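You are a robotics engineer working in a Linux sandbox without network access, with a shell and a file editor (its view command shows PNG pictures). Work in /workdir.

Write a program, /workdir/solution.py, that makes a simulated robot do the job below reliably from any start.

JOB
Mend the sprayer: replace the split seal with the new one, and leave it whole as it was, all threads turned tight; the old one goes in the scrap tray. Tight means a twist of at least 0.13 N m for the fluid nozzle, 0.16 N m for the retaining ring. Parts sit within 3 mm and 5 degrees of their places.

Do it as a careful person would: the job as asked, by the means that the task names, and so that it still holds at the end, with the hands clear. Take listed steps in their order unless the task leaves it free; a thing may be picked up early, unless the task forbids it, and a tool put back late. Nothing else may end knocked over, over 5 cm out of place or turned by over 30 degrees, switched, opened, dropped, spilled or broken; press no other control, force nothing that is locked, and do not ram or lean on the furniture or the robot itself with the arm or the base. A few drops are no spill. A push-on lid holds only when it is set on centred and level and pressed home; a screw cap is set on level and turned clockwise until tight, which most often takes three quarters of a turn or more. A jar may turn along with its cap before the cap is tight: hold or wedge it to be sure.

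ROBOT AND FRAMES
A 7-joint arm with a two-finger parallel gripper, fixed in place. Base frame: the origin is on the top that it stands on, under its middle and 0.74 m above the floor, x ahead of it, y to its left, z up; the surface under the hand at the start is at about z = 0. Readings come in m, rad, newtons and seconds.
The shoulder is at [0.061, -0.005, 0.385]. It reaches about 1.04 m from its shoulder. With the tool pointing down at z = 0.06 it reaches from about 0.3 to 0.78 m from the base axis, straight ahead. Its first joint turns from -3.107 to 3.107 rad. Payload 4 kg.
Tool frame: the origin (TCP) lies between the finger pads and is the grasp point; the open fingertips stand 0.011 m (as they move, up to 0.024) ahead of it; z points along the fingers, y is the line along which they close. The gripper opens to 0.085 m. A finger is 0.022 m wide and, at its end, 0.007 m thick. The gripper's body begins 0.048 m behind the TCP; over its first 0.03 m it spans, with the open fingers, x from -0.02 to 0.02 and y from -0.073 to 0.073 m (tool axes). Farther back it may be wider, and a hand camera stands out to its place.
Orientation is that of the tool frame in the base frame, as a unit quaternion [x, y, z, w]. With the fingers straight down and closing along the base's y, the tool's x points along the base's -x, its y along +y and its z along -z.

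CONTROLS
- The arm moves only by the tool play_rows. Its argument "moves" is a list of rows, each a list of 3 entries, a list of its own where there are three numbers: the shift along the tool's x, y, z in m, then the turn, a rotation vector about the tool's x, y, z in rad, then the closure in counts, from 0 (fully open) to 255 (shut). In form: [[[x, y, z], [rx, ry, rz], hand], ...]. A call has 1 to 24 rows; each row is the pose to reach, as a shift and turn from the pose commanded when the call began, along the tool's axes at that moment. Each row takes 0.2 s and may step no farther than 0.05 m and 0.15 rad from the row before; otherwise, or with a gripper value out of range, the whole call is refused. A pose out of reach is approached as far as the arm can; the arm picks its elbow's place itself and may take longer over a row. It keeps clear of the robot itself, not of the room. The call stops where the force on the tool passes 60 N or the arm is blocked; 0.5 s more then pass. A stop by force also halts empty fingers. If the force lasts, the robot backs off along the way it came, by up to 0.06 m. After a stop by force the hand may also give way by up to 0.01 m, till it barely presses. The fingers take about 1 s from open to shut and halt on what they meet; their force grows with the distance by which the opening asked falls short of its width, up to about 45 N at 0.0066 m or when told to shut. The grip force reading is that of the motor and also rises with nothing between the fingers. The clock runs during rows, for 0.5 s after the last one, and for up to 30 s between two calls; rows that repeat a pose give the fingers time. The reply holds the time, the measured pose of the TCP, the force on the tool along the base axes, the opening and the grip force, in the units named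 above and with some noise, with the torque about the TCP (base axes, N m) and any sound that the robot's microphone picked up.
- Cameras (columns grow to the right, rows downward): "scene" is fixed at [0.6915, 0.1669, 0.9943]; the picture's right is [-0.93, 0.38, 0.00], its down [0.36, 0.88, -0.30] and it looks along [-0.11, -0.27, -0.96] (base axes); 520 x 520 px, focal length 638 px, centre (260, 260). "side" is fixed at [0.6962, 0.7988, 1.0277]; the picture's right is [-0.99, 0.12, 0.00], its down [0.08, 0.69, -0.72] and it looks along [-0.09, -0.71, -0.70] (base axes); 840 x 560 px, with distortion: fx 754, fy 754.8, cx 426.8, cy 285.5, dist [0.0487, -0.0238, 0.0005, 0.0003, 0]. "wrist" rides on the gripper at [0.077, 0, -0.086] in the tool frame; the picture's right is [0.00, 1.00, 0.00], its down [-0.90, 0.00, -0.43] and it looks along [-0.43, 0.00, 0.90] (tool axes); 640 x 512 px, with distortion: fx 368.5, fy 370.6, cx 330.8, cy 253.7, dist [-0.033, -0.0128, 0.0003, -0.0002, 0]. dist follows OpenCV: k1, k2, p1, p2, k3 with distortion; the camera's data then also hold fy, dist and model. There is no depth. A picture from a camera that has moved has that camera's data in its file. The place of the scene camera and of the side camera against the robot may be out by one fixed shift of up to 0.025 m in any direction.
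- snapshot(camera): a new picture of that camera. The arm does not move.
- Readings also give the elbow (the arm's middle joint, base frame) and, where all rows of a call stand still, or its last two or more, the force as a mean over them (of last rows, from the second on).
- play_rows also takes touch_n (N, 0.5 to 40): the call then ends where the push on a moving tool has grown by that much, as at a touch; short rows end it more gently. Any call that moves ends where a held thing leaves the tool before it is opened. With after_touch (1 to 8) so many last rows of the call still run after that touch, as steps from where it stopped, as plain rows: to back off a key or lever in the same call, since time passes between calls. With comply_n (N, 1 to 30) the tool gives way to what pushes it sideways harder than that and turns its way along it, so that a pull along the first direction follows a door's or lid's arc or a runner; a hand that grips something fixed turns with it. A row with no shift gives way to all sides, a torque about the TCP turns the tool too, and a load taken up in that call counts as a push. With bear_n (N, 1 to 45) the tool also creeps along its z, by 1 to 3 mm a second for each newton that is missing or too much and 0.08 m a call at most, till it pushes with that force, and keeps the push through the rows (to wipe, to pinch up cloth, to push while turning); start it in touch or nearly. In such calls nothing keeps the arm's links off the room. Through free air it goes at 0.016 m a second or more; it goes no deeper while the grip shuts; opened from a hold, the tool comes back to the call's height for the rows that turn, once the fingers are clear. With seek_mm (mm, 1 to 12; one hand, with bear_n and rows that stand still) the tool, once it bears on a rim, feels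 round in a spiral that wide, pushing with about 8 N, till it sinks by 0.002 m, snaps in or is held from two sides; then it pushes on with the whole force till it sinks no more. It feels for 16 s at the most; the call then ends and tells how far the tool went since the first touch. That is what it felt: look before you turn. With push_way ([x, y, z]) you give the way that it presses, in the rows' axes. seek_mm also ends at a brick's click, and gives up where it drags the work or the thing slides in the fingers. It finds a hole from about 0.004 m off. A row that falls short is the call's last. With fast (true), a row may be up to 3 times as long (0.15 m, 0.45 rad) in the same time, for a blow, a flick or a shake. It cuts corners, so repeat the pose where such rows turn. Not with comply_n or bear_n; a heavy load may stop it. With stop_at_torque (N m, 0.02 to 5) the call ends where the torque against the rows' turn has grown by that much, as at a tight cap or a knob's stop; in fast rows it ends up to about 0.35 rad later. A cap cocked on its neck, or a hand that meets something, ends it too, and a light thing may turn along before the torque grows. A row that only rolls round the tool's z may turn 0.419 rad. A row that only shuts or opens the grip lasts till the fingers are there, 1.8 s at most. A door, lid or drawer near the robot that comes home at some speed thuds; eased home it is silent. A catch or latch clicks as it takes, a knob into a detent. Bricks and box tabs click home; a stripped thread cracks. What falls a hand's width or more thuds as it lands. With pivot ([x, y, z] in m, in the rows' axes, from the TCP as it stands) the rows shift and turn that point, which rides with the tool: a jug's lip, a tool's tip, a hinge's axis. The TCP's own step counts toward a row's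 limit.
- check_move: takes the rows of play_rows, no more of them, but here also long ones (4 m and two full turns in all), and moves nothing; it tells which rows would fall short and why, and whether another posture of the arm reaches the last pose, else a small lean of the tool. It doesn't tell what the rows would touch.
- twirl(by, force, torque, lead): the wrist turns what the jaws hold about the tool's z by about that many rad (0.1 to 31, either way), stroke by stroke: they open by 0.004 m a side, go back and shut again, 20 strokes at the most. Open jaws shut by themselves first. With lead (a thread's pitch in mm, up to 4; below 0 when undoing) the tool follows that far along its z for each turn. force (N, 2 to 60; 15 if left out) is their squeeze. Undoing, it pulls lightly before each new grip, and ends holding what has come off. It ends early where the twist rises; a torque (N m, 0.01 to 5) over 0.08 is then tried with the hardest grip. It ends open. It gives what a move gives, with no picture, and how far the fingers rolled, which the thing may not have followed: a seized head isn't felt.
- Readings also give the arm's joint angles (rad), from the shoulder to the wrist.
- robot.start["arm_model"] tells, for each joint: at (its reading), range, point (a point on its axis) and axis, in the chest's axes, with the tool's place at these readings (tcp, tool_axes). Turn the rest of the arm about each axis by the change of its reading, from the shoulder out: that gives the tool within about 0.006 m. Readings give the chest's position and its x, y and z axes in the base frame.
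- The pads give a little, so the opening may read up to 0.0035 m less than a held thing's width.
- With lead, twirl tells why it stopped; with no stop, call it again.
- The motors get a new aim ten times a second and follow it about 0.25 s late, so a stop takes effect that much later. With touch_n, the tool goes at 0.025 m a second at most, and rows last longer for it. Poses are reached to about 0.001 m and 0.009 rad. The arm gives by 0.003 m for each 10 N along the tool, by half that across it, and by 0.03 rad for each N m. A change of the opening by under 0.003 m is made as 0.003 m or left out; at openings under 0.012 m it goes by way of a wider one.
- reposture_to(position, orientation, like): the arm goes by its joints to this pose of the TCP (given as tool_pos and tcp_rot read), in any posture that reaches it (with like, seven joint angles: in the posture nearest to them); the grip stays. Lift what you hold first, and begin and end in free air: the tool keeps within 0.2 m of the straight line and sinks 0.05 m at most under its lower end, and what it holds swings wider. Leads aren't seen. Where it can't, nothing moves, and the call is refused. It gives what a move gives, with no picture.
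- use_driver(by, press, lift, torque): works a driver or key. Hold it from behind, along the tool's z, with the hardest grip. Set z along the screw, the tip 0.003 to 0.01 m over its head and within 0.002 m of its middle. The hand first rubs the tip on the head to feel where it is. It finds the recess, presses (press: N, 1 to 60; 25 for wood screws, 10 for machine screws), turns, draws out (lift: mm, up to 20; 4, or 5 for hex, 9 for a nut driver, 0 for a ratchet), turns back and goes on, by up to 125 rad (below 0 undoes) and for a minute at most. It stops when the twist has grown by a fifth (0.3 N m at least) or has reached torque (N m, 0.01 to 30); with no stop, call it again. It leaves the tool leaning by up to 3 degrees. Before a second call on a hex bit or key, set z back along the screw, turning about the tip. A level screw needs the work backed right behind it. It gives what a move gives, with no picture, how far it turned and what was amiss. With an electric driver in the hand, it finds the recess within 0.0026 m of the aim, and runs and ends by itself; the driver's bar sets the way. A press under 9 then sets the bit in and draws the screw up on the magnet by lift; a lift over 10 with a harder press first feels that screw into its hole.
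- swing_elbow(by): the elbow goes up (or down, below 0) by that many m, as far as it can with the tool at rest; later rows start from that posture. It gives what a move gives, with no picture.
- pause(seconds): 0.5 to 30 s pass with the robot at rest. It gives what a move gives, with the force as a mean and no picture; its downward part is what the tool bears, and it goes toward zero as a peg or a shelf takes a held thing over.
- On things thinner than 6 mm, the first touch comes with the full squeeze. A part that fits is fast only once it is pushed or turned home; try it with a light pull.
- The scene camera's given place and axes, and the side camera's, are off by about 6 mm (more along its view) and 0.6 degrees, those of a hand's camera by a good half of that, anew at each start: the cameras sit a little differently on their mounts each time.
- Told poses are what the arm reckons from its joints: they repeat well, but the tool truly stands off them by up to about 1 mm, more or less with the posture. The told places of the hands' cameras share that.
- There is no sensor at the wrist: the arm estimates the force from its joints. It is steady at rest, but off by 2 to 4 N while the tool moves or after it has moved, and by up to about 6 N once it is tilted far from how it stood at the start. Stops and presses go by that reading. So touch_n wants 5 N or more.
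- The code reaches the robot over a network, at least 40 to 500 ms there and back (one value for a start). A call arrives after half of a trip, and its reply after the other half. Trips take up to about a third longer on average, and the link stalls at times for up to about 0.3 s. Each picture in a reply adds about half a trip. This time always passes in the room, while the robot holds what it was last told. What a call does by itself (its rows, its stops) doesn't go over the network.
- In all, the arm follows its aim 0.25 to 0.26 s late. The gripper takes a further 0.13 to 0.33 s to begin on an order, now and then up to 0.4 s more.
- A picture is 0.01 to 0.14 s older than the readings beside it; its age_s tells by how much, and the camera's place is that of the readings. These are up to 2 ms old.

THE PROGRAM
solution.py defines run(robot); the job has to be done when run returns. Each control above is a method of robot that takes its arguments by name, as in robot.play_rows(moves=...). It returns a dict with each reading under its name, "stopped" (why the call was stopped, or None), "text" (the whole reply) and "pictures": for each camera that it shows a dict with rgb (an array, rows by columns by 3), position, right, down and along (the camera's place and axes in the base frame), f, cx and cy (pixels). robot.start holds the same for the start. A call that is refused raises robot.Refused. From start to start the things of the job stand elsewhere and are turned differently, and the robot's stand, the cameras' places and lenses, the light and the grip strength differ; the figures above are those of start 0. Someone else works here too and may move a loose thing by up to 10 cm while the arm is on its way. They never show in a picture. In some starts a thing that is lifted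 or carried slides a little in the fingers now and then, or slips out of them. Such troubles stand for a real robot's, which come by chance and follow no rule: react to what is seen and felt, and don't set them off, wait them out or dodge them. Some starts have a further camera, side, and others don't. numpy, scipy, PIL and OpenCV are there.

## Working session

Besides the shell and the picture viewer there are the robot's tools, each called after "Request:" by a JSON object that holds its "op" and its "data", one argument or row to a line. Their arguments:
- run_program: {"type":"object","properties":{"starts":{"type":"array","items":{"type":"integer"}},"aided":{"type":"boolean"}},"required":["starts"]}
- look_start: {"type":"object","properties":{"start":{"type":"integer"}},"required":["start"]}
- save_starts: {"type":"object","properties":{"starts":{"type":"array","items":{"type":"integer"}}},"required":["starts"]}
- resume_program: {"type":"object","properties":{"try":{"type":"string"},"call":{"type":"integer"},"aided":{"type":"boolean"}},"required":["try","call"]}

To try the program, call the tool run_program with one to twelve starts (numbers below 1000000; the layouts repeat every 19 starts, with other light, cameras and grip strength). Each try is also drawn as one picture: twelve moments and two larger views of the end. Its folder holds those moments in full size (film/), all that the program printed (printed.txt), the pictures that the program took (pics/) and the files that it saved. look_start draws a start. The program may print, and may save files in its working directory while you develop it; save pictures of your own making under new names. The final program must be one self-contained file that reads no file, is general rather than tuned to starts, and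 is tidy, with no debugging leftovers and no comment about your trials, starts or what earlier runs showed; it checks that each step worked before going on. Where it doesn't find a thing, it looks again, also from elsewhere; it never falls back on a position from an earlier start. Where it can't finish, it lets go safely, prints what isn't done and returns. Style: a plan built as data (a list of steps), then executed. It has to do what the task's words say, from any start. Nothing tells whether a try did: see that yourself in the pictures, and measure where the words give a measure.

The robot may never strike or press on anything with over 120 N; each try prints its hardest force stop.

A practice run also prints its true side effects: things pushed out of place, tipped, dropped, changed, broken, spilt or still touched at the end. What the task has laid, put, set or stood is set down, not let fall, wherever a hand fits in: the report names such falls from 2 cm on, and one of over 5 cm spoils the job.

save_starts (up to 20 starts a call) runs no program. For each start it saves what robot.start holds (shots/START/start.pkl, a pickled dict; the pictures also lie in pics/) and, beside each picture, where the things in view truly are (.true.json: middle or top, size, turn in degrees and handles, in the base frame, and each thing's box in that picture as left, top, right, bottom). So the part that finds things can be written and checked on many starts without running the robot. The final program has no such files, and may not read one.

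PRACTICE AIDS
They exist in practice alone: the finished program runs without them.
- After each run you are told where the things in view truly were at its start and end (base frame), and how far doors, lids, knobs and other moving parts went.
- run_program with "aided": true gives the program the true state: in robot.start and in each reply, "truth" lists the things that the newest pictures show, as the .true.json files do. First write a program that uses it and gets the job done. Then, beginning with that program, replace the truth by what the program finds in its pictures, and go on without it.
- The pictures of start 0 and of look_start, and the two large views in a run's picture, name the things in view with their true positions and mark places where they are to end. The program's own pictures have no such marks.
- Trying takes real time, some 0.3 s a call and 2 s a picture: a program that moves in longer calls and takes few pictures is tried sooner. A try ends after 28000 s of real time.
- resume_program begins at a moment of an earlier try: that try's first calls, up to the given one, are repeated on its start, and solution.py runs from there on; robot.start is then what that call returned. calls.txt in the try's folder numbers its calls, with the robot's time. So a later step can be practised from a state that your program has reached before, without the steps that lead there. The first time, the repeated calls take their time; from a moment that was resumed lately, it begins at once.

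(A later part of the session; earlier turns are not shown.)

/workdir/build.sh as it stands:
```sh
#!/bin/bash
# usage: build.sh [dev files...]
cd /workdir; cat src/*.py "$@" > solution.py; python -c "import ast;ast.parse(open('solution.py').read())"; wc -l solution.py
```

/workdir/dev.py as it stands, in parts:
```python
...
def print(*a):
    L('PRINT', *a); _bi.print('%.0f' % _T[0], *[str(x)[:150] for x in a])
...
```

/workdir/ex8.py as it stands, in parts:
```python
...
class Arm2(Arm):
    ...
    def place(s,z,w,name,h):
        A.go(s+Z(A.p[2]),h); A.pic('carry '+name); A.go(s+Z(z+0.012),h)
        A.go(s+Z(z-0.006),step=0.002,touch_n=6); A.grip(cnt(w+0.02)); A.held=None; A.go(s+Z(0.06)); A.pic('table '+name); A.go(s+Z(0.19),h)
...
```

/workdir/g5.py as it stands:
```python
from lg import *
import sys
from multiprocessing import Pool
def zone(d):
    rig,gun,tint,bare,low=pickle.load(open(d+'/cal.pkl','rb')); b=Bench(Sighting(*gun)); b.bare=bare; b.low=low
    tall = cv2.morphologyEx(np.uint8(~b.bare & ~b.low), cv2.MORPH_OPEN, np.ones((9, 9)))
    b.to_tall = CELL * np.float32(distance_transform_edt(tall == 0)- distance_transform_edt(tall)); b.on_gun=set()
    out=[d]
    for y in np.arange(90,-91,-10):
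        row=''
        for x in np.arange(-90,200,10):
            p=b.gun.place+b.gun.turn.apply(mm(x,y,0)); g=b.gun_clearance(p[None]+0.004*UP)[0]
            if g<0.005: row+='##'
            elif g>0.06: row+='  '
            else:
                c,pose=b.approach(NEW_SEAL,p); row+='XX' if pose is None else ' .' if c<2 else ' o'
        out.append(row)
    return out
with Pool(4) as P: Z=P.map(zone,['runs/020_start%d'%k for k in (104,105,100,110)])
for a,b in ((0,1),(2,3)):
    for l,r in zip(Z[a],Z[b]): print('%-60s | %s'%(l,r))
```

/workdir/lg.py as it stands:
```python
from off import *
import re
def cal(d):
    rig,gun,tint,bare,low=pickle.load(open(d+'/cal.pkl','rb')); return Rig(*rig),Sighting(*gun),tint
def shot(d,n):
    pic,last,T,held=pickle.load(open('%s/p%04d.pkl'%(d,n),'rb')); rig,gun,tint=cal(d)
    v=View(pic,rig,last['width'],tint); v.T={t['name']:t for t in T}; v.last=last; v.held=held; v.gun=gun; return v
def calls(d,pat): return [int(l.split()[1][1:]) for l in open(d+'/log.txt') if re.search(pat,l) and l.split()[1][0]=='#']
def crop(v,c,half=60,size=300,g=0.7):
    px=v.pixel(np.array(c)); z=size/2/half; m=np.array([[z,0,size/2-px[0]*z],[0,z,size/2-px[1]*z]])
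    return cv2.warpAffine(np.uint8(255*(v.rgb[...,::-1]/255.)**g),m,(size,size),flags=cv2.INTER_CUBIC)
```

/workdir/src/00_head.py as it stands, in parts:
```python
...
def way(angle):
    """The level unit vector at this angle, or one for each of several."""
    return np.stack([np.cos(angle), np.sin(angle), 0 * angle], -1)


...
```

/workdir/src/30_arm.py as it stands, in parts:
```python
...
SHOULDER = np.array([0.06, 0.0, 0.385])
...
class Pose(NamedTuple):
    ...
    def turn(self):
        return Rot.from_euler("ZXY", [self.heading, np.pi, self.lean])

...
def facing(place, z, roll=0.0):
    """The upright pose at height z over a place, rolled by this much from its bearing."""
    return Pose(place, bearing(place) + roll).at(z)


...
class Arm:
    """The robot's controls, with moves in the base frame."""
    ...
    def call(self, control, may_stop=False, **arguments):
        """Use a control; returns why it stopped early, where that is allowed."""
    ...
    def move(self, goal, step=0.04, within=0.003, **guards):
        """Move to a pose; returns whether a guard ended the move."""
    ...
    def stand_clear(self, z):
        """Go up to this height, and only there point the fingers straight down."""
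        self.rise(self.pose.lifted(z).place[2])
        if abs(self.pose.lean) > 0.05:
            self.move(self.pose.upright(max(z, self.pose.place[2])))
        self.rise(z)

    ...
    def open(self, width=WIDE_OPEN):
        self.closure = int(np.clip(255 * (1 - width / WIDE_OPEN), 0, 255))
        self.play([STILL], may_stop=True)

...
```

```bash
cd /workdir && sed -i 's/tall = cv2.morphologyEx(np.uint8(~b.bare & ~b.low), cv2.MORPH_OPEN, np.ones((9, 9)))/tall = cv2.medianBlur(np.uint8(~b.bare \& ~b.low),7)/; s/p=b.gun.place+b.gun.turn.apply(mm(x,y,0)); g=b.gun_clearance(p\[None\]+0.004\*UP)/p=b.ground(b.gun.place+b.gun.turn.apply(mm(x,y,0))); g=b.gun_clearance(p[None]+0.007*UP)/; s/Pool(4)/Pool(2)/' g5.py && time python g5.py
```

```text
runs/020_start104                                            | runs/020_start105
           . . . . . . . . . . . . . . . . . . . . . . . .   |            . . . . . . . . . . . . . . . . . . . . . . . .
           . . . . . . . . . . . . . . . . . . . . . . . .   |            . . . . . . . . . . . . . . . . . . . . . . . .
       . . . . . . . . . . o o o o o o . o o o . . . . . .   |        . . . . . . . . . . . o o o o o o o o o . . . . . .
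 . . . . . . . o o o o . .####XX o o#### oXX## . . . . . .   |  . . . . . . . . o o o o . o oXX o############## . . . . .
 . . . . . . o o o o o## . o oXX o .#### o o o o . . . . .   |  . . . . . . . o o o o## o o o o o .#### o o o o . . . . .
 . . . . . o o o oXXXX o o o oXXXX o#### oXX o o## o . . .   |  . . . . . o o o o o o## o o oXXXX o#### oXX o o . o . . .
 . . . . o o o oXXXXXX oXXXXXX##############XX o## o . . .   |  . . . . o o o oXXXXXX##XXXXXXXX############XX o## o . . .
 . . . o o oXXXX########XXXXXX##############XX o o o . . .   |  . . . o o oXXXX########XXXXXXXX############XX o## o . . .
 . . o o########################################## o . . .   |  . . o o########################################## o . . .
 . . o o########################################## o . . .   |  . . . .########################################## o . . .
 . . o o########################################## o . . .   |  . . . o########################################## o . . .
 . . . o o oXXXX########XXXXXX##############XX o## o . . .   |  . . . o oXXXXXX######XXXXXXXX##############XX o## o . . .
 . . . . o oXX o########XXXXXXXX############ o o . o . . .   |  . . . . o oXX o######XXXXXXXX############## o o## o . . .
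 . . . . o o o o o oXX## oXX o o o o o o o . . . . o . . .   |  . . . . o o o o o oXX o o o o o o o o o o o o .## . . . .
 . . . . . o o o o o o o o o o o . . . . . . . .## . . . .   |  . . . . . o o o o o o o o o o o o . . . . . . .## . . . .
 . . . . . . . o o o o o#### o o################ . . . . .   |  . . . . . . . . o o .###### o######## o o o###### . . . .
       . . . . . . o . . . o o o o o o o . . . . . . . . .   |        . . . . . . . . . . . o o o o o o o o . . . . . . .
       . . . . . . . . . . . . . . . . . . . . . . . . . .   |        . . . . . . . . . . . . . . . . . . . . . . . . . .
       . . . . . . . . . . . . . . . . . . . . . . . . . .   |        . . . . . . . . . . . . . . . . . . . . . . . . . .
runs/020_start100                                            | runs/020_start110
           . . . . . . . . . . . . . . . . . . . . . . . .   |              . . . . . . . . . . . . . . . . . . . . . . .
             . . . . . . . . . . . . . . . . . . . . . . .   |              . . . . . . . . . . . . . . . . . . . . . . .
       . . . . . . . . . . . o o o o o o o o o . . . . . .   |        . . . . . . o . . . o o o o o o o o o o . . . . . .
 . . . . . . . o o o o o######XX######## o######## . . . .   |  . . . . . . . o o o o o## o##XX## o#### oXX o . . . . . .
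 . . . . . . . o o o o## o o oXX o .#### o o o o . . . . .   |  . . . . . . . . o o o## o o oXX o .#### o o o .## . . . .
 . . . . . o o o o oXX## o o oXXXX o#### oXX o o## o . . .   |  . . . . . o o o o oXX o o o oXXXX o#### oXX o o## o . . .
 . . . . . o oXXXXXXXX##XXXXXX##############XX o . o . . .   |  . . . . o o o oXXXXXXXXXXXXXX##############XX o## o . . .
 . . . . o oXXXX######XXXXXXXXXX############XX o o o . . .   |  . . . . o oXXXX########XXXXXX##############XX o## o . . .
 . . . .########################################## o . . .   |  . . . o########################################## o . . .
 . . . .########################################## o . . .   |  . . o o########################################## o . . .
 . . . o########################################## o . . .   |  . . o o########################################## o . . .
 . . . o o oXXXX######XXXXXXXX##############XX o o o . . .   |  . . . o oXXXXXX######XXXXXXXX##############XX o## o . . .
 . . . . o oXX o###### oXXXXXXXX############XX o . o . . .   |  . . . . o oXXXX########XXXXXXXX############ o o## o . . .
 . . . . o o o o o oXX##XXXX o o o o o o o o . . . o . . .   |  . . . . o o o oXXXXXX##XXXX o oXX o o o o . . .## o . . .
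 . . . . . o o o o o o## o . . . . . . . . . . . . . . . .   |  . . . . . o o o o o o o o . . . . . . . . . . .## . . . .
 . . . . . . . . o o o## o## o#################### . . . .   |  . . . . . . . o o o o## o o o o o o o o o o o . . . . . .
       . . . . . . . . . . . o o o o o o o o . . . . . . .   |        . . . . . . . . . . . o o o o o o o o o . . . . . .
       . . . . . . . . . . . . . . . . . . . . . . . . . .   |        . . . . . . . . . . . . . . . . . . . . . . . . . .
       . . . . . . . . . . . . . . . . . . . . . . . . . .   |        . . . . . . . . . . . . . . . . . . . . . . . . . .
real	1m5.641s
user	2m9.084s
sys	0m0.095s
```

```bash
cd /workdir && ./build.sh dev.py exd.py
```

```text
1601 solution.py
```

Request:
{"op": "run_program", "data": {
  "starts": [121,117,123,114,112,118,130,131,132,133,134,135],
  "aided": true
}}

```text
start 121: the program ran to its end; ended at 451 s after 265 calls; force stops 0; side effects: none; picture: runs/023_start121/film.png
truly, at the start (base frame, m): new seal middle [0.136, 0.83, 0.004], turned 10.0 degrees; air cap middle [0.225, 0.5, 0.13], turned -90.0 degrees; retaining ring middle [0.225, 0.5, 0.107], turned -90.0 degrees; gun scrap top [0.325, 0.144, 0.004], turned -115.0 degrees
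truly, at the end (base frame, m): new seal middle [0.136, 0.83, 0.004], turned 10.0 degrees; air baffle middle [0.225, 0.5, 0.11], turned -90.0 degrees; air cap middle [0.224, 0.5, 0.13], turned -90.0 degrees; retaining ring middle [0.059, 0.349, 0.017], turned 24.0 degrees; split seal middle [0.225, 0.5, 0.102], turned -90.0 degrees; gun scrap top [0.325, 0.144, 0.004], turned -115.0 degrees
164 Setback (take off the retaining ring): left the tool (made to)
423 Setback (take off the retaining ring): the arm can't get to a pose
430 Setback (take off the retaining ring): the arm can't get to a pose
436 Setback (take off the retaining ring): the arm can't get to a pose
443 Setback (take off the retaining ring): the arm can't get to a pose
449 Setback (take off the retaining ring): the arm can't get to a pose
451 Not done: take off the retaining ring; take off the air cap; take off the fluid nozzle; take off the air baffle; put the split seal in the scrap tray; put on th

start 117: the program ran to its end; ended at 1502 s after 767 calls; force stops 0; side effects: none; picture: runs/023_start117/film.png
truly, at the start (base frame, m): new seal middle [0.656, -0.167, 0.004], turned -12.0 degrees; air cap middle [0.654, -0.053, 0.13], turned 135.0 degrees; retaining ring middle [0.654, -0.053, 0.107], turned 135.0 degrees; gun scrap top [0.417, 0.216, 0.004], turned 175.0 degrees; gun leaflet middle [0.453, -0.349, 0.133], turned 130.0 degrees
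truly, at the end (base frame, m): new seal middle [0.654, -0.053, 0.102], turned 130.0 degrees; air cap middle [0.654, -0.053, 0.13], turned 134.0 degrees; fluid nozzle middle [0.654, -0.053, 0.126], turned 138.0 degrees; retaining ring middle [0.654, -0.053, 0.107], turned 53.0 degrees; split seal middle [0.415, 0.214, 0.008], turned -165.0 degrees; gun scrap top [0.417, 0.216, 0.004], turned 175.0 degrees; gun leaflet middle [0.453, -0.349, 0.133], turned 130.0 degrees
256 Setback (take off the fluid nozzle): left the tool (made to)
379 Setback (take off the fluid nozzle): stopped in row 14: the held thing left the tool; the commanded pose is now the measured one
524 Setback (take off the air baffle): left the tool (made to)
580 Setback (put the split seal in the scrap tray): left the tool (made to)
895 Setback (put on the new seal): left the tool (made to)
1502 The sprayer is mended.

start 123: the program ran to its end; ended at 1136 s after 486 calls; force stops 0; side effects: none; picture: runs/023_start123/film.png
truly, at the start (base frame, m): new seal middle [0.641, 0.384, 0.004], turned 89.0 degrees; air cap middle [0.583, 0.265, 0.13], turned -135.0 degrees; retaining ring middle [0.583, 0.265, 0.107], turned -135.0 degrees; gun scrap top [0.484, -0.057, 0.004], turned -152.0 degrees; scrap tray middle [0.484, -0.057, 0.013], turned -152.0 degrees; gun leaflet middle [0.806, -0.03, 0.133], turned -130.0 degrees
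truly, at the end (base frame, m): new seal middle [0.641, 0.384, 0.004], turned 89.0 degrees; air baffle middle [0.584, 0.265, 0.111], turned -135.0 degrees; air cap middle [0.661, 0.139, 0.016], turned -149.0 degrees; fluid nozzle middle [0.548, 0.288, 0.009], turned -43.0 degrees; retaining ring middle [0.48, 0.359, 0.017], turned 162.0 degrees; gun scrap top [0.484, -0.057, 0.004], turned -152.0 degrees
287 Setback (take off the fluid nozzle): left the tool (made to)
457 Setback (take off the fluid nozzle): the hand can't get at the fallen fluid nozzle
804 Setback (take off the fluid nozzle): the hand can't get at the fallen fluid nozzle
1048 Setback (take off the fluid nozzle): the hand can't get at the fallen fluid nozzle
1087 Setback (take off the fluid nozzle): the hand can't get at the fallen fluid nozzle
1126 Setback (take off the fluid nozzle): the hand can't get at the fallen fluid nozzle
1136 Not done: take off the fluid nozzle; take off the air baffle; put the split seal in the scrap tray; put on the new seal; put on the air baffle; screw the fluid

start 114: the program ran to its end; ended at 789 s after 413 calls; force stops 0; side effects: gun ring on the floor; picture: runs/023_start114/film.png
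truly, at the start (base frame, m): new seal middle [0.656, -0.217, 0.004], turned -150.0 degrees; air cap middle [0.619, -0.088, 0.13], turned 135.0 degrees; retaining ring middle [0.619, -0.088, 0.107], turned 135.0 degrees; gun scrap top [0.391, 0.065, 0.004], turned 144.0 degrees; scrap tray middle [0.391, 0.065, 0.013], turned 144.0 degrees
truly, at the end (base frame, m): new seal middle [0.656, -0.217, 0.004], turned -150.0 degrees; air baffle middle [0.619, -0.088, 0.11], turned 135.0 degrees; air cap middle [0.618, -0.088, 0.13], turned 135.0 degrees; split seal middle [0.619, -0.088, 0.102], turned 135.0 degrees; gun scrap top [0.391, 0.065, 0.004], turned 144.0 degrees; gun leaflet middle [0.428, -0.281, 0.133], turned 123.0 degrees
144 Setback (take off the retaining ring): left the tool (made to)
273 Setback (take off the retaining ring): the retaining ring is nowhere to be seen
401 Setback (take off the retaining ring): the retaining ring is nowhere to be seen
528 Setback (take off the retaining ring): the retaining ring is nowhere to be seen
656 Setback (take off the retaining ring): the retaining ring is nowhere to be seen
787 Setback (take off the retaining ring): the retaining ring is nowhere to be seen
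789 Not done: take off the retaining ring; take off the air cap; take off the fluid nozzle; take off the air baffle; put the split seal in the scrap tray; put on th

start 112: the program ran to its end; ended at 816 s after 452 calls; force stops 0; side effects: none; picture: runs/023_start112/film.png
truly, at the start (base frame, m): new seal middle [0.607, -0.283, 0.004], turned -48.0 degrees; air cap middle [0.5, -0.225, 0.13], turned -180.0 degrees; fluid nozzle middle [0.5, -0.225, 0.126], turned -180.0 degrees; retaining ring middle [0.5, -0.225, 0.107], turned 180.0 degrees; gun scrap top [0.212, -0.398, 0.004], turned -163.0 degrees; gun leaflet middle [0.558, -0.606, 0.133], turned 172.0 degrees
truly, at the end (base frame, m): new seal middle [0.5, -0.225, 0.102], turned -48.0 degrees; air cap middle [0.5, -0.225, 0.13], turned -180.0 degrees; fluid nozzle middle [0.5, -0.225, 0.126], turned 102.0 degrees; retaining ring middle [0.5, -0.225, 0.107], turned 96.0 degrees; split seal middle [0.213, -0.403, 0.008], turned 124.0 degrees; gun scrap top [0.212, -0.398, 0.004], turned -163.0 degrees
237 Setback (take off the fluid nozzle): stopped in row 9: the held thing left the tool; the commanded pose is now the measured one
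462 Setback (put on the air baffle): left the tool (made to)
816 The sprayer is mended.

start 118: the program ran to its end; ended at 707 s after 406 calls; force stops 0; side effects: none; picture: runs/023_start118/film.png
truly, at the start (base frame, m): new seal middle [0.717, 0.05, 0.004], turned -92.0 degrees; air cap middle [0.583, 0.018, 0.13], turned 135.0 degrees; retaining ring middle [0.583, 0.018, 0.107], turned 135.0 degrees; gun scrap top [0.258, 0.212, 0.004], turned 146.0 degrees; gun leaflet middle [0.489, -0.274, 0.133], turned 132.0 degrees
truly, at the end (base frame, m): new seal middle [0.583, 0.018, 0.102], turned -119.0 degrees; air cap middle [0.583, 0.018, 0.13], turned 136.0 degrees; fluid nozzle middle [0.583, 0.018, 0.126], turned 38.0 degrees; retaining ring middle [0.583, 0.018, 0.107], turned 58.0 degrees; split seal middle [0.255, 0.209, 0.008], turned -179.0 degrees; gun scrap top [0.258, 0.212, 0.004], turned 146.0 degrees; gun leaflet middle [0.489, -0.274, 0.133], turned 132.0 degrees
236 Setback (take off the fluid nozzle): left the tool (made to)
340 Setback (put on the new seal): stopped in row 6: the held thing left the tool; the commanded pose is now the measured one
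707 The sprayer is mended.

start 130: the program ran to its end; ended at 1383 s after 713 calls; force stops 0; side effects: gun seal worn on the floor; gun seal worn was dropped, not set down; picture: runs/023_start130/film.png
truly, at the start (base frame, m): new seal middle [0.3, -0.029, 0.004], turned 101.0 degrees; air cap middle [0.325, 0.35, 0.13], turned 90.0 degrees; retaining ring middle [0.325, 0.35, 0.107], turned 90.0 degrees; gun scrap top [0.322, 0.631, 0.004], turned 116.0 degrees
truly, at the end (base frame, m): new seal middle [0.3, -0.029, 0.004], turned 101.0 degrees; air baffle middle [0.361, 0.181, 0.005], turned 74.0 degrees; air cap middle [0.428, 0.28, 0.016], turned 95.0 degrees; fluid nozzle middle [0.461, 0.38, 0.011], turned 1.0 degrees; retaining ring middle [0.332, 0.28, 0.017], turned 76.0 degrees; gun scrap top [0.322, 0.631, 0.004], turned 116.0 degrees; gun leaflet middle [0.0, 0.47, 0.133], turned 102.0 degrees
144 Setback (take off the retaining ring): left the tool (made to)
198 Setback (take off the air cap): left the tool (made to)
356 Setback (put the split seal in the scrap tray): left the tool (made to)
1232 Setback (put the split seal in the scrap tray): the arm can't get to a pose
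1269 Setback (put the split seal in the scrap tray): the arm can't get to a pose
1305 Setback (put the split seal in the scrap tray): the arm can't get to a pose
1341 Setback (put the split seal in the scrap tray): the arm can't get to a pose
1376 Setback (put the split seal in the scrap tray): the arm can't get to a pose
1383 Not done: put the split seal in the scrap tray; put on the new seal; put on the air baffle; screw the fluid nozzle on tight; put on the air cap; line up the cap

start 131: the program ran to its end; ended at 2517 s after 1160 calls; force stops 0; side effects: gun baffle on the floor; picture: runs/023_start131/film.png
truly, at the start (base frame, m): new seal middle [0.607, -0.283, 0.004], turned -48.0 degrees; air cap middle [0.5, -0.225, 0.13], turned -180.0 degrees; retaining ring middle [0.5, -0.225, 0.107], turned 180.0 degrees; gun scrap top [0.212, -0.398, 0.004], turned -163.0 degrees; scrap tray middle [0.212, -0.398, 0.013], turned -163.0 degrees
truly, at the end (base frame, m): new seal middle [0.5, -0.225, 0.102], turned -47.0 degrees; air cap middle [0.599, -0.14, 0.016], turned -153.0 degrees; fluid nozzle middle [0.499, -0.081, 0.011], turned 117.0 degrees; retaining ring middle [0.499, -0.36, 0.017], turned 91.0 degrees; split seal middle [0.212, -0.401, 0.008], turned 138.0 degrees; gun scrap top [0.212, -0.398, 0.004], turned -163.0 degrees; gun leaflet middle [0.561, -0.637, 0.133], turned 180.0 degrees
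381 Setback (put on the air baffle): left the tool (made to)
876 Setback (put on the air baffle): the air baffle is nowhere to be seen
1352 Setback (put on the air baffle): the air baffle is nowhere to be seen
1724 Setback (put on the air baffle): the fingers met something on their way to the air baffle
2135 Setback (put on the air baffle): the air baffle is nowhere to be seen
2514 Setback (put on the air baffle): the air baffle is nowhere to be seen
2517 Not done: put on the air baffle; screw the fluid nozzle on tight; put on the air cap; line up the cap and screw the retaining ring on tight; take the hand away

start 132: the program ran to its end; ended at 1110 s after 558 calls; force stops 0; side effects: none; picture: runs/023_start132/film.png
truly, at the start (base frame, m): new seal middle [0.706, 0.008, 0.004], turned 3.0 degrees; air cap middle [0.548, 0.053, 0.13], turned 135.0 degrees; retaining ring middle [0.548, 0.053, 0.107], turned 135.0 degrees; gun scrap top [0.185, 0.292, 0.004], turned 140.0 degrees; scrap tray middle [0.185, 0.292, 0.013], turned 140.0 degrees
truly, at the end (base frame, m): new seal middle [0.548, 0.053, 0.102], turned -53.0 degrees; air cap middle [0.549, 0.053, 0.13], turned 135.0 degrees; fluid nozzle middle [0.548, 0.053, 0.126], turned 38.0 degrees; retaining ring middle [0.548, 0.053, 0.107], turned -41.0 degrees; split seal middle [0.179, 0.29, 0.008], turned -162.0 degrees; gun scrap top [0.185, 0.292, 0.004], turned 140.0 degrees; gun leaflet middle [0.388, -0.206, 0.133], turned 153.0 degrees
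154 Setback (take off the retaining ring): left the tool (made to)
378 Setback (take off the air baffle): left the tool (made to)
466 Setback (put on the new seal): the fingers missed the new seal
531 Setback (put on the new seal): left the tool (made to)
811 Setback (put on the air cap): left the tool (made to)
1110 The sprayer is mended.

start 133: the program ran to its end; ended at 2964 s after 1248 calls; force stops 0; side effects: none; picture: runs/023_start133/film.png
truly, at the start (base frame, m): new seal middle [0.656, -0.217, 0.004], turned -150.0 degrees; air cap middle [0.619, -0.088, 0.13], turned 135.0 degrees; retaining ring middle [0.619, -0.088, 0.107], turned 135.0 degrees; gun scrap top [0.391, 0.065, 0.004], turned 144.0 degrees; scrap tray middle [0.391, 0.065, 0.013], turned 144.0 degrees
truly, at the end (base frame, m): new seal middle [0.656, -0.217, 0.004], turned -150.0 degrees; air baffle middle [0.615, -0.02, 0.026], turned 137.0 degrees; air cap middle [0.701, 0.02, 0.016], turned 143.0 degrees; fluid nozzle middle [0.615, -0.02, 0.019], turned 177.0 degrees; retaining ring middle [0.658, 0.105, 0.017], turned -166.0 degrees; split seal middle [0.619, -0.088, 0.102], turned 135.0 degrees; gun scrap top [0.391, 0.065, 0.004], turned 144.0 degrees; gun leaflet middle [0.408, -0.298, 0.133], turned 130.0 degrees
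167 Setback (take off the retaining ring): left the tool (made to)
269 Setback (take off the retaining ring): stopped in row 8: the held thing left the tool; the commanded pose is now the measured one
357 Setback (take off the retaining ring): left the tool (made to)
608 Setback (take off the fluid nozzle): left the tool (made to)
744 Setback (take off the air baffle): left the tool (made to)
1115 Setback (take off the air baffle): the fingers met something on their way to the air baffle
1541 Setback (take off the air baffle): the air baffle is nowhere to be seen
2062 Setback (take off the air baffle): the air baffle is nowhere to be seen
2615 Setback (take off the air baffle): the air baffle is nowhere to be seen
2960 Setback (take off the air baffle): the air baffle is nowhere to be seen
2963 Not done: take off the air baffle; put the split seal in the scrap tray; put on the new seal; put on the air baffle; screw the fluid nozzle on tight; put on the

start 134: the program ran to its end; ended at 3215 s after 1405 calls; force stops 0; side effects: none; picture: runs/023_start134/film.png
truly, at the start (base frame, m): new seal middle [0.296, 0.276, 0.004], turned -133.0 degrees; air cap middle [0.442, -0.124, 0.13], turned -45.0 degrees; fluid nozzle middle [0.442, -0.124, 0.126], turned -45.0 degrees; retaining ring middle [0.442, -0.124, 0.107], turned -45.0 degrees; gun scrap top [0.715, -0.27, 0.004], turned -70.0 degrees; gun leaflet middle [0.743, 0.057, 0.133], turned -58.0 degrees
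truly, at the end (base frame, m): new seal middle [0.442, -0.124, 0.102], turned -163.0 degrees; air baffle middle [0.439, -0.159, 0.013], turned -6.0 degrees; air cap middle [0.379, -0.166, 0.016], turned -51.0 degrees; fluid nozzle middle [0.313, -0.237, 0.011], turned -133.0 degrees; retaining ring middle [0.461, -0.017, 0.017], turned -78.0 degrees; split seal middle [0.718, -0.272, 0.008], turned -94.0 degrees; gun scrap top [0.716, -0.27, 0.004], turned -70.0 degrees; scrap tray middle [0.716, -0.27, 0.013], turned -70.0 degrees; gun leaflet middle [0.743, 0.057, 0.133], turned -58.0 degrees
194 Setback (take off the air cap): left the tool (made to)
312 Setback (take off the fluid nozzle): stopped in row 23: the held thing left the tool; the commanded pose is now the measured one
375 Setback (take off the air baffle): left the tool (made to)
534 Setback (put on the new seal): stopped in row 7: the held thing left the tool; the commanded pose is now the measured one
596 Setback (put on the new seal): stopped in row 8: the held thing left the tool; the commanded pose is now the measured one
881 Setback (put on the air baffle): the air baffle is not found standing within reach
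1421 Setback (put on the air baffle): the air baffle is nowhere to be seen
1716 Setback (put on the air baffle): the air baffle is not found standing within reach
2002 Setback (put on the air baffle): the air baffle is not found standing within reach
2596 Setback (put on the air baffle): the air baffle is nowhere to be seen
3205 Setback (put on the air baffle): the air baffle is nowhere to be seen
3215 Not done: put on the air baffle; screw the fluid nozzle on tight; put on the air cap; line up the cap and screw the retaining ring on tight; take the hand away

start 135: the program ran to its end; ended at 987 s after 462 calls; force stops 0; side effects: none; picture: runs/023_start135/film.png
truly, at the start (base frame, m): new seal middle [0.674, 0.383, 0.004], turned -94.0 degrees; air cap middle [0.583, 0.265, 0.13], turned -135.0 degrees; retaining ring middle [0.583, 0.265, 0.107], turned -135.0 degrees; gun scrap top [0.392, -0.058, 0.004], turned -149.0 degrees; gun leaflet middle [0.813, 0.117, 0.133], turned -139.0 degrees; scrap tray middle [0.392, -0.058, 0.013], turned -149.0 degrees
truly, at the end (base frame, m): new seal middle [0.674, 0.383, 0.004], turned -94.0 degrees; air baffle middle [0.583, 0.265, 0.111], turned -135.0 degrees; air cap middle [0.467, 0.273, 0.016], turned -34.0 degrees; fluid nozzle middle [0.504, 0.286, 0.01], turned -118.0 degrees; retaining ring middle [0.479, 0.36, 0.017], turned 161.0 degrees; gun scrap top [0.392, -0.058, 0.004], turned -149.0 degrees; gun leaflet middle [0.813, 0.117, 0.133], turned -139.0 degrees
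182 Setback (take off the air cap): stopped in row 5: the held thing left the tool; the commanded pose is now the measured one
295 Setback (take off the fluid nozzle): left the tool (made to)
351 Setback (take off the fluid nozzle): the fingers met something on their way to the fluid nozzle
408 Setback (take off the fluid nozzle): the fingers met something on their way to the fluid nozzle
671 Setback (take off the fluid nozzle): left the tool (made to)
729 Setback (take off the fluid nozzle): the fingers met something on their way to the fluid nozzle
978 Setback (take off the fluid nozzle): the fingers met something on their way to the fluid nozzle
987 Not done: take off the fluid nozzle; take off the air baffle; put the split seal in the scrap tray; put on the new seal; put on the air baffle; screw the fluid
```

```bash
cd /workdir; grep -n -B1 "LANDED\|FRESH" runs/023*/log.txt | grep -v "FRESH\|^--" | cut -c6-170 | grep "DROP\|LANDED"; echo; grep -v "is_seen\|loose_sight" runs/023_start121/log.txt | awk '$1>160 && $1<424' | cut -c1-230 | tail -70
```

```text
023_start112/log.txt-485- 462.5 #254 DROP air baffle [-0.0009 -0.1431  0.1468]
023_start112/log.txt:487: 462.5 #256 LANDED air baffle [ 0.0005 -0.1431  0.005 ] 0 [ 0.499 -0.081  0.005]
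023_start114/log.txt-112- 144.3 #84 DROP retaining ring [ 0.0243 -0.0817  0.1957]
023_start114/log.txt:114: 144.3 #86 LANDED retaining ring [-0.1394 -0.5394 -0.7134] 93 [ 1.098  0.196 -0.714]
023_start117/log.txt-160- 256.4 #129 DROP fluid nozzle [0.1057 0.0754 0.1953]
023_start117/log.txt:162: 256.4 #131 LANDED fluid nozzle [0.2176 0.1809 0.0102] 90 [ 0.372 -0.027  0.01 ]
023_start117/log.txt-657- 524.1 #259 DROP air baffle [ 0.0271 -0.0289  0.1956]
023_start117/log.txt:659: 524.1 #261 LANDED air baffle [ 0.0659 -0.1527  0.0052] 180 [0.715 0.102 0.005]
023_start117/log.txt-809- 580.3 #289 DROP split seal [ 0.1104 -0.0308  0.1956]
023_start117/log.txt:811: 580.3 #291 LANDED split seal [ 0.0412 -0.1237  0.0042] 0 [0.712 0.064 0.004]
023_start117/log.txt-1687- 895.4 #436 DROP new seal [-0.0285  0.0246  0.1952]
023_start117/log.txt:1689: 895.4 #438 LANDED new seal [-0.1129 -0.0132  0.0042] 0 [ 0.743 -0.123  0.004]
023_start118/log.txt-160- 235.5 #129 DROP fluid nozzle [ 0.1449 -0.1405  0.1695]
023_start118/log.txt:162: 235.5 #131 LANDED fluid nozzle [ 0.1425 -0.1445  0.0109] 0 [0.584 0.221 0.011]
023_start121/log.txt-119- 163.6 #91 DROP retaining ring [-0.0212  0.03    0.1952]
023_start121/log.txt:121: 163.6 #93 LANDED retaining ring [-0.1859  0.268   0.0172] 180 [0.492 0.686 0.017]
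023_start123/log.txt-163- 286.8 #130 DROP fluid nozzle [ 0.017  -0.0276  0.195 ]
023_start123/log.txt:165: 286.8 #132 LANDED fluid nozzle [ 0.0083 -0.0404  0.0089] 90 [0.548 0.288 0.009]
023_start130/log.txt-102- 143.8 #82 DROP retaining ring [-0.0764 -0.0026  0.1952]
023_start130/log.txt:104: 143.8 #84 LANDED retaining ring [-0.07   -0.0069  0.0171] 0 [0.332 0.28  0.017]
023_start130/log.txt-184- 197.6 #113 DROP air cap [-0.0702 -0.1149  0.1951]
023_start130/log.txt:186: 197.6 #115 LANDED air cap [-0.0702 -0.1029  0.0161] 0 [0.428 0.28  0.016]
023_start130/log.txt-345- 355.5 #195 DROP split seal [ 0.1072 -0.0338  0.195 ]
023_start130/log.txt:347: 355.5 #197 LANDED split seal [-0.     -0.0001  0.1021] 0 [0.325 0.35  0.102]
023_start131/log.txt-261- 380.6 #208 DROP air baffle [ 0.0344 -0.0652  0.1943]
023_start131/log.txt:263: 380.6 #210 LANDED air baffle [ 0.9677 -2.2938 -0.7246] 90 [-0.474  2.066 -0.724]
023_start132/log.txt-103- 153.7 #78 DROP retaining ring [-0.0067  0.001   0.1949]
023_start132/log.txt:105: 153.7 #80 LANDED retaining ring [-0.0022 -0.0005  0.1301] 16 [0.55  0.052 0.13 ]
023_start132/log.txt-224- 377.8 #178 DROP air baffle [ 0.1234 -0.1408  0.1951]
023_start132/log.txt:226: 377.8 #180 LANDED air baffle [ 0.1213 -0.1429  0.0051] 0 [0.563 0.24  0.005]
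023_start132/log.txt-439- 531.4 #260 DROP new seal [ 0.0718 -0.0139  0.195 ]
023_start132/log.txt:441: 531.4 #262 LANDED new seal [ 0.1108 -0.0856  0.0041] 180 [0.53  0.192 0.004]
023_start132/log.txt-755- 811.0 #402 DROP air cap [-0.0317 -0.0618  0.1946]
023_start132/log.txt:757: 811.0 #404 LANDED air cap [-0.0377 -0.0641  0.0161] 0 [0.62  0.072 0.016]
023_start133/log.txt-104- 167.4 #79 DROP retaining ring [ 0.0023 -0.0074  0.1951]
023_start133/log.txt:106: 167.4 #81 LANDED retaining ring [-0.1387 -0.2489  0.0228] 90 [ 0.893 -0.011  0.023]
023_start133/log.txt-296- 356.8 #164 DROP retaining ring [ 0.0197 -0.163   0.1947]
023_start133/log.txt:298: 356.8 #166 LANDED retaining ring [-0.1012 -0.1322  0.0228] 90 [ 0.784 -0.067  0.023]
023_start133/log.txt-491- 608.2 #275 DROP fluid nozzle [ 0.0487 -0.0442  0.1948]
023_start133/log.txt:493: 608.2 #277 LANDED fluid nozzle [ 0.0515 -0.0459  0.0188] 0 [ 0.615 -0.02   0.019]
023_start133/log.txt-791- 743.8 #334 DROP air baffle [ 0.0566 -0.0496  0.1948]
023_start133/log.txt:793: 743.8 #336 LANDED air baffle [ 0.0515 -0.0459  0.0258] 5 [ 0.615 -0.02   0.026]
023_start134/log.txt-119- 194.1 #94 DROP air cap [ 0.0045 -0.0725  0.195 ]
023_start134/log.txt:121: 194.1 #96 LANDED air cap [-0.0149 -0.0748  0.0159] 0 [ 0.379 -0.166  0.016]
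023_start134/log.txt-357- 374.8 #173 DROP air baffle [ 0.0199 -0.0248  0.1953]
023_start134/log.txt:359: 374.8 #175 LANDED air baffle [ 0.0227 -0.0275  0.0129] 0 [ 0.439 -0.159  0.013]
023_start135/log.txt-254- 294.8 #146 DROP fluid nozzle [ 0.0368 -0.046   0.1947]
023_start135/log.txt:256: 294.8 #148 LANDED fluid nozzle [ 0.0433 -0.0685  0.0097] 90 [0.504 0.283 0.01 ]
023_start135/log.txt-1090- 671.0 #317 DROP fluid nozzle [ 0.041  -0.0637  0.1947]
023_start135/log.txt:1092: 671.0 #319 LANDED fluid nozzle [ 0.0412 -0.0707  0.0097] 90 [0.504 0.286 0.01 ]

 311.4 #167   . play_ 3  [0.0796, 0.4862, 0.0798] F [0.7, -0.4, -2.7] Tz 0.12 w 0.0644 j [0.091, 0.038] 
 311.4 #167 set_down  P([0.0803 0.4864 0.0346] h1.529 l-0.70) -> None 
 313.0 #169   . play_ 1  [0.0797, 0.4862, 0.0795] F [0.8, -0.4, -2.9] Tz 0.11 w 0.0853 j [0.091, 0.038] 
 314.8 #170   . play_ 6  [0.0801, 0.4861, 0.1951] F [0.1, 0.3, -0.7] Tz 0.26 w 0.0853 j [0.08, 0.035] 
 317.3 #171   . play_ 9  [0.0801, 0.4856, 0.1955] F [-0.4, 0.6, 0.2] Tz 0.15 w 0.0853 j [0.077, 0.059] 
 319.7 #172   . play_ 7  [0.081, 0.4857, 0.3399] F [-0.5, 0.2, -0.2] Tz 0.08 w 0.0853 j [-0.051, -0.017] 
 320.7 #173   . play_ 2  [0.0801, 0.4803, 0.3403] F [0.6, 1.5, -0.6] Tz 0.11 w 0.0853 j [-0.052, -0.019] 
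 321.7 #174   . play_ 2  [0.0802, 0.4804, 0.34] F [0.4, 1.4, -0.4] Tz 0.11 w 0.0853 j [-0.051, -0.019] 
 321.7 #175 lumps   retaining ring -> [S([ 0.0813  0.4653 -0.0002] 0.65), S([ 0.0785  0.472  -0.0002] 43.12)] ([0.082, 0.464, 0.023], -2.0, 90)
 326.5 #176   . play_ 18  [0.0814, 0.4652, 0.1941] F [-0.1, -0.4, 1.3] Tz 0.14 w 0.0853 j [-0.51, 1.716] 
 328.1 #177   . play_ 5  [0.0814, 0.4654, 0.0991] F [-1.3, 1.1, -0.9] Tz 0.23 w 0.0853 j [-0.412, 1.621] 
 329.9 #179   . play_ 5  [0.0817, 0.4649, 0.1952] F [-0.5, 0.2, -0.8] Tz 0.18 w 0.0853 j [-0.518, 1.714] 
 334.1 #180   . play_ 18  [0.0816, 0.4654, 0.195] F [0.2, 0.4, -0.6] Tz 0.29 w 0.0853 j [0.038, 0.038] 
 335.7 #181   . play_ 5  [0.0807, 0.4649, 0.099] F [0.1, 0.4, 0.8] Tz 0.23 w 0.0853 j [0.042, 0.061] 
 337.5 #183   . play_ 5  [0.0807, 0.4648, 0.1949] F [0.2, -0.2, -1.3] Tz 0.21 w 0.0853 j [0.044, 0.04] 
 341.7 #184   . play_ 18  [0.0813, 0.4654, 0.1953] F [-0.5, -0.4, -0.6] Tz 0.11 w 0.0853 j [0.627, -1.641] 
 343.3 #185   . play_ 5  [0.0812, 0.465, 0.1] F [-0.4, 0.1, 0.8] Tz 0.09 w 0.0853 j [0.497, -1.55] 
 343.3 #186 lumps   retaining ring -> [S([ 0.0715  0.4589 -0.0002] 39.52)] ([0.082, 0.464, 0.023], -2.0, 90)
 343.3 #186 lumps   retaining ring -> [S([ 0.0833  0.4792 -0.0002] 32.46)] ([0.082, 0.464, 0.023], -2.0, 90)
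 343.3 #186 lumps   retaining ring -> [S([ 0.0686  0.4552 -0.0002] 34.60)] ([0.082, 0.464, 0.023], -2.0, 90)
 343.3 #186 examine  retaining ring [ 0.0813  0.4653 -0.0002] -> S([ 0.0818  0.4641 -0.0002] 0.71 ax[-0.04 -1.    0.  ]) ([0.082, 0.464, 0.023], -2.0, 90)
 343.3 #186 righting  retaining ring S([ 0.0818  0.4641 -0.0002] 0.71 ax[-0.04 -1.    0.  ]) -> [P([0.0816 0.4577 0.0401] h1.534 l0.70), -0.7000] ([0.082, 0.464, 0.023], -2.0, 90)
 348.2 #187   . play_ 1  [0.0811, 0.4651, 0.1002] F [-0.1, 0.2, 0.5] Tz 0.11 w 0.0752 j [0.497, -1.55] 
 349.8 #188   . play_ 5  [0.0817, 0.4652, 0.1952] F [0.4, 0.5, -0.7] Tz 0.14 w 0.0752 j [0.63, -1.644] 
 351.3 #189   . swing 0 {'by': 0.3} [0.0819, 0.4653, 0.1949] F [-1.6, -1.0, 0.6] Tz 0.15 w 0.0752 j [0.305, -1.874] 
 355.5 #190   . play_ 18  [0.0815, 0.4582, 0.1949] F [-0.2, -0.9, -0.5] Tz 0.12 w 0.0752 j [-0.284, -0.197] 
 358.6 #191   . play_ 9  [0.0811, 0.4577, 0.1951] F [0.0, -1.5, 0.5] Tz 0.22 w 0.0752 j [0.033, -0.04] 
 360.4 #192   . play_ 6  [0.0812, 0.4582, 0.085] F [1.1, -1.4, 1.8] Tz 0.29 w 0.0752 j [0.026, -0.019] 
 363.0 #193   . play_ 10 {'touch_n': 6} [0.0808, 0.4577, 0.0404] F [1.1, -1.1, 1.2] Tz 0.36 w 0.0752 j [0.044, -0.04] 
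 364.0 #194   . play_ 2  [0.0817, 0.4578, 0.0402] F [1.0, -1.0, 0.1] Tz 0.33 w 0.0752 j [0.045, -0.038] 
 366.1 #195   . play_ 1  [0.0816, 0.4578, 0.0404] F [1.3, -1.2, 0.4] Tz 0.34 w 0.0446 j [0.045, -0.038] 
 366.1 #195 grip  retaining ring P([0.0816 0.4577 0.0401] h1.534 l0.70) -> True ([0.082, 0.464, 0.023], -2.0, 90)
 368.3 #196   . play_ 8  [0.0812, 0.458, 0.1951] F [1.7, -0.5, -1.6] Tz 0.17 w 0.0446 j [0.016, -0.028] 
 368.3 #196 free_spot  retaining ring -0.7000 -> [[ 0.06    0.36   -0.0002], P([0.06   0.3664 0.0346] h1.571 l-0.70)] ([0.082, 0.464, 0.177], -2.0, 90)
 374.0 #197   . play_ 9  [0.0803, 0.4578, 0.1947] F [-0.3, -0.1, -0.9] Tz 0.27 w 0.0446 j [-1.265, 2.258] 
 376.4 #198   . play_ 9  [0.0793, 0.4573, 0.3899] F [0.1, -0.8, 0.5] Tz 0.06 w 0.0446 j [-1.47, 2.463] 
 377.4 #199   . play_ 2  [0.0806, 0.4793, 0.3894] F [0.1, -0.7, 0.1] Tz 0.14 w 0.0446 j [-1.436, 2.496] 
 378.6 #201   . play_ 2  [0.08, 0.4797, 0.3905] F [0.4, -0.9, -1.6] Tz 0.07 w 0.0446 j [-1.435, 2.489] 
 381.1 #202   . swing 0 {'by': 0.3} [0.0795, 0.4797, 0.39] F [-0.5, 0.0, -1.5] Tz 0.01 w 0.0446 j [-0.527, 2.941] 
 383.1 #203   . play_ 7  [0.0603, 0.3673, 0.1947] F [1.4, -0.7, -1.2] Tz 0.13 w 0.0446 j [-0.869, 2.429] 
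 385.6 #204   . play_ 9  [0.0603, 0.3673, 0.1947] F [-0.5, -0.2, -0.9] Tz 0.37 w 0.0446 j [-0.84, 2.642] 
 387.4 #205   . play_ 6  [0.0599, 0.367, 0.0791] F [0.6, -1.9, 0.1] Tz 0.21 w 0.0446 j [-0.764, 2.637] 
 391.7 #206   . play_ 18 {'touch_n': 6} [0.0601, 0.3669, 0.0291] F [0.7, -0.2, 1.0] Tz 0.28 w 0.0446 j [-0.742, 2.635] 
 392.9 #207   . play_ 1  [0.0601, 0.3671, 0.028] F [0.8, -0.3, -1.5] Tz 0.26 w 0.0648 j [-0.742, 2.635] 
 394.3 #208   . play_ 4  [0.0603, 0.367, 0.0795] F [-0.7, -0.7, -2.6] Tz 0.42 w 0.0648 j [-0.766, 2.634] 
 394.3 #208 set_down  P([0.06   0.3664 0.0346] h1.571 l-0.70) -> None 
 395.9 #210   . play_ 1  [0.0602, 0.3669, 0.0794] F [-1.3, -0.8, -0.9] Tz 0.54 w 0.0853 j [-0.766, 2.635] 
 397.6 #211   . play_ 6  [0.0603, 0.3668, 0.1953] F [-0.3, 0.8, -1.9] Tz 0.25 w 0.0853 j [-0.848, 2.634] 
 399.9 #212   . play_ 8  [0.0607, 0.3666, 0.1953] F [-0.1, -0.1, -1.9] Tz 0.07 w 0.0853 j [-0.958, 2.377] 
 402.2 #213   . play_ 9  [0.0606, 0.3659, 0.3896] F [0.1, 0.4, -1.2] Tz 0.26 w 0.0853 j [-1.426, 2.587] 
 403.6 #214   . play_ 4  [0.0608, 0.4803, 0.39] F [-0.6, -0.4, -1.4] Tz 0.19 w 0.0853 j [-1.237, 2.601] 
 404.8 #216   . play_ 2  [0.061, 0.48, 0.3903] F [-0.6, -0.5, -1.5] Tz 0.19 w 0.0853 j [-1.239, 2.601] 
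 407.3 #217   . swing 0 {'by': 0.3} [0.0611, 0.4798, 0.3903] F [-1.3, 0.8, -0.5] Tz 0.17 w 0.0853 j [-0.321, 3.028] 
 408.9 #218   . play_ 5  [0.0598, 0.3598, 0.3394] F [-0.2, -0.9, 0.1] Tz 0.12 w 0.0853 j [-0.798, 2.896] 
 409.9 #219   . play_ 2  [0.0594, 0.3602, 0.3394] F [0.2, -1.3, -0.1] Tz 0.16 w 0.0853 j [-0.831, 2.88] 
 409.9 #220 lumps   retaining ring -> [S([ 0.0584  0.3492 -0.0002] 0.79), S([ 0.0568  0.3421 -0.0002] 36.57)] ([0.059, 0.349, 0.017], 24.0, 0)
 412.0 #221   . play_ 4  [0.0594, 0.3604, 0.3905] F [-0.5, -0.7, -1.1] Tz 0.04 w 0.0853 j [-1.075, 2.84] 
 413.4 #222   . play_ 4  [0.0592, 0.4807, 0.3897] F [-1.0, -1.8, 0.6] Tz 0.2 w 0.0853 j [-1.114, 2.662] 
 414.5 #224   . play_ 2  [0.0593, 0.4805, 0.3901] F [-0.7, -1.6, 0.6] Tz 0.2 w 0.0853 j [-1.114, 2.662] 
 416.3 #225   . swing 0 {'by': 0.3} [0.0592, 0.4803, 0.3902] F [-0.5, 0.1, -0.7] Tz 0.14 w 0.0853 j [-0.609, 2.904] 
 419.0 #226   . play_ 18  [0.0583, 0.4051, 0.2786] F [-1.4, 1.1, 0.3] Tz 0.35 w 0.0853 j [-2.108, 3.061] 
 419.8 #227   . play_ 9  [0.0572, 0.4026, 0.2773] F [-0.7, 1.1, -0.3] Tz 0.27 w 0.0853 j [-2.103, 3.063] 
 420.6 #228   . play_ 8  [0.0565, 0.4011, 0.2761] F [-0.6, 2.0, 0.0] Tz 0.3 w 0.0853 j [-2.101, 3.058] 
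 421.4 #229   . play_ 8  [0.0567, 0.4001, 0.2758] F [0.3, 1.4, -0.8] Tz 0.27 w 0.0853 j [-2.105, 3.061] 
 422.3 #230   . play_ 8  [0.0558, 0.3988, 0.2752] F [0.8, 0.1, -0.9] Tz 0.29 w 0.0853 j [-2.103, 3.065] 
 423.1 #231   . play_ 8  [0.0551, 0.3977, 0.2739] F [0.4, 0.7, -1.0] Tz 0.22 w 0.0853 j [-2.101, 3.06] 
 423.1 #231 PRINT Setback (take off the retaining ring): the arm can't get to a pose
 423.1 #231 STEP clear the hand
 423.9 #232   . play_ 1  [0.0551, 0.3977, 0.274] F [0.1, 0.8, -1.2] Tz 0.22 w 0.0853 j [-2.101, 3.06] 
 423.9 #232 STEP take off the retaining ring
```

```bash
cd /workdir && cat > exc.py <<'E'

def run(robot):
    a = Arm(robot); a.open(); a.stand_clear(0.39); out = []
    for b in (1.69, 1.57, 1.3, 0.9, 0.3):
        for name, r, z, like in (('base', 0.48, 0.39, [b, 0.6, 0, 1.3, 0, 1.24, 0]), ('fit', 0.48, 0.39, [b, 0.44, 0, 1.36, 0, 1.34, 0]), ('tw', 0.48, 0.39, [b, 0.44, 0.1, 1.36, 0, 1.34, 0.1]), ('r.55', 0.55, 0.39, [b, 0.6, 0, 1.3, 0, 1.24, 0]), ('z.34', 0.48, 0.34, [b, 0.6, 0, 1.3, 0, 1.24, 0])):
            pose = facing(SHOULDER + r * way(b), z)
            a.move(pose._replace(heading=pose.heading + 1.4))
            j = a.joints
            try:
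                a.call("reposture_to", position=pose.place.tolist(), orientation=pose.turn.as_quat().tolist(), like=like); _bi.print(b, name, 'ok', np.round(a.joints, 2).tolist())
            except Setback as e: _bi.print(b, name, 'REFUSED', np.round(j, 2).tolist())
E
./build.sh dev.py exc.py
```

```text
1582 solution.py
```

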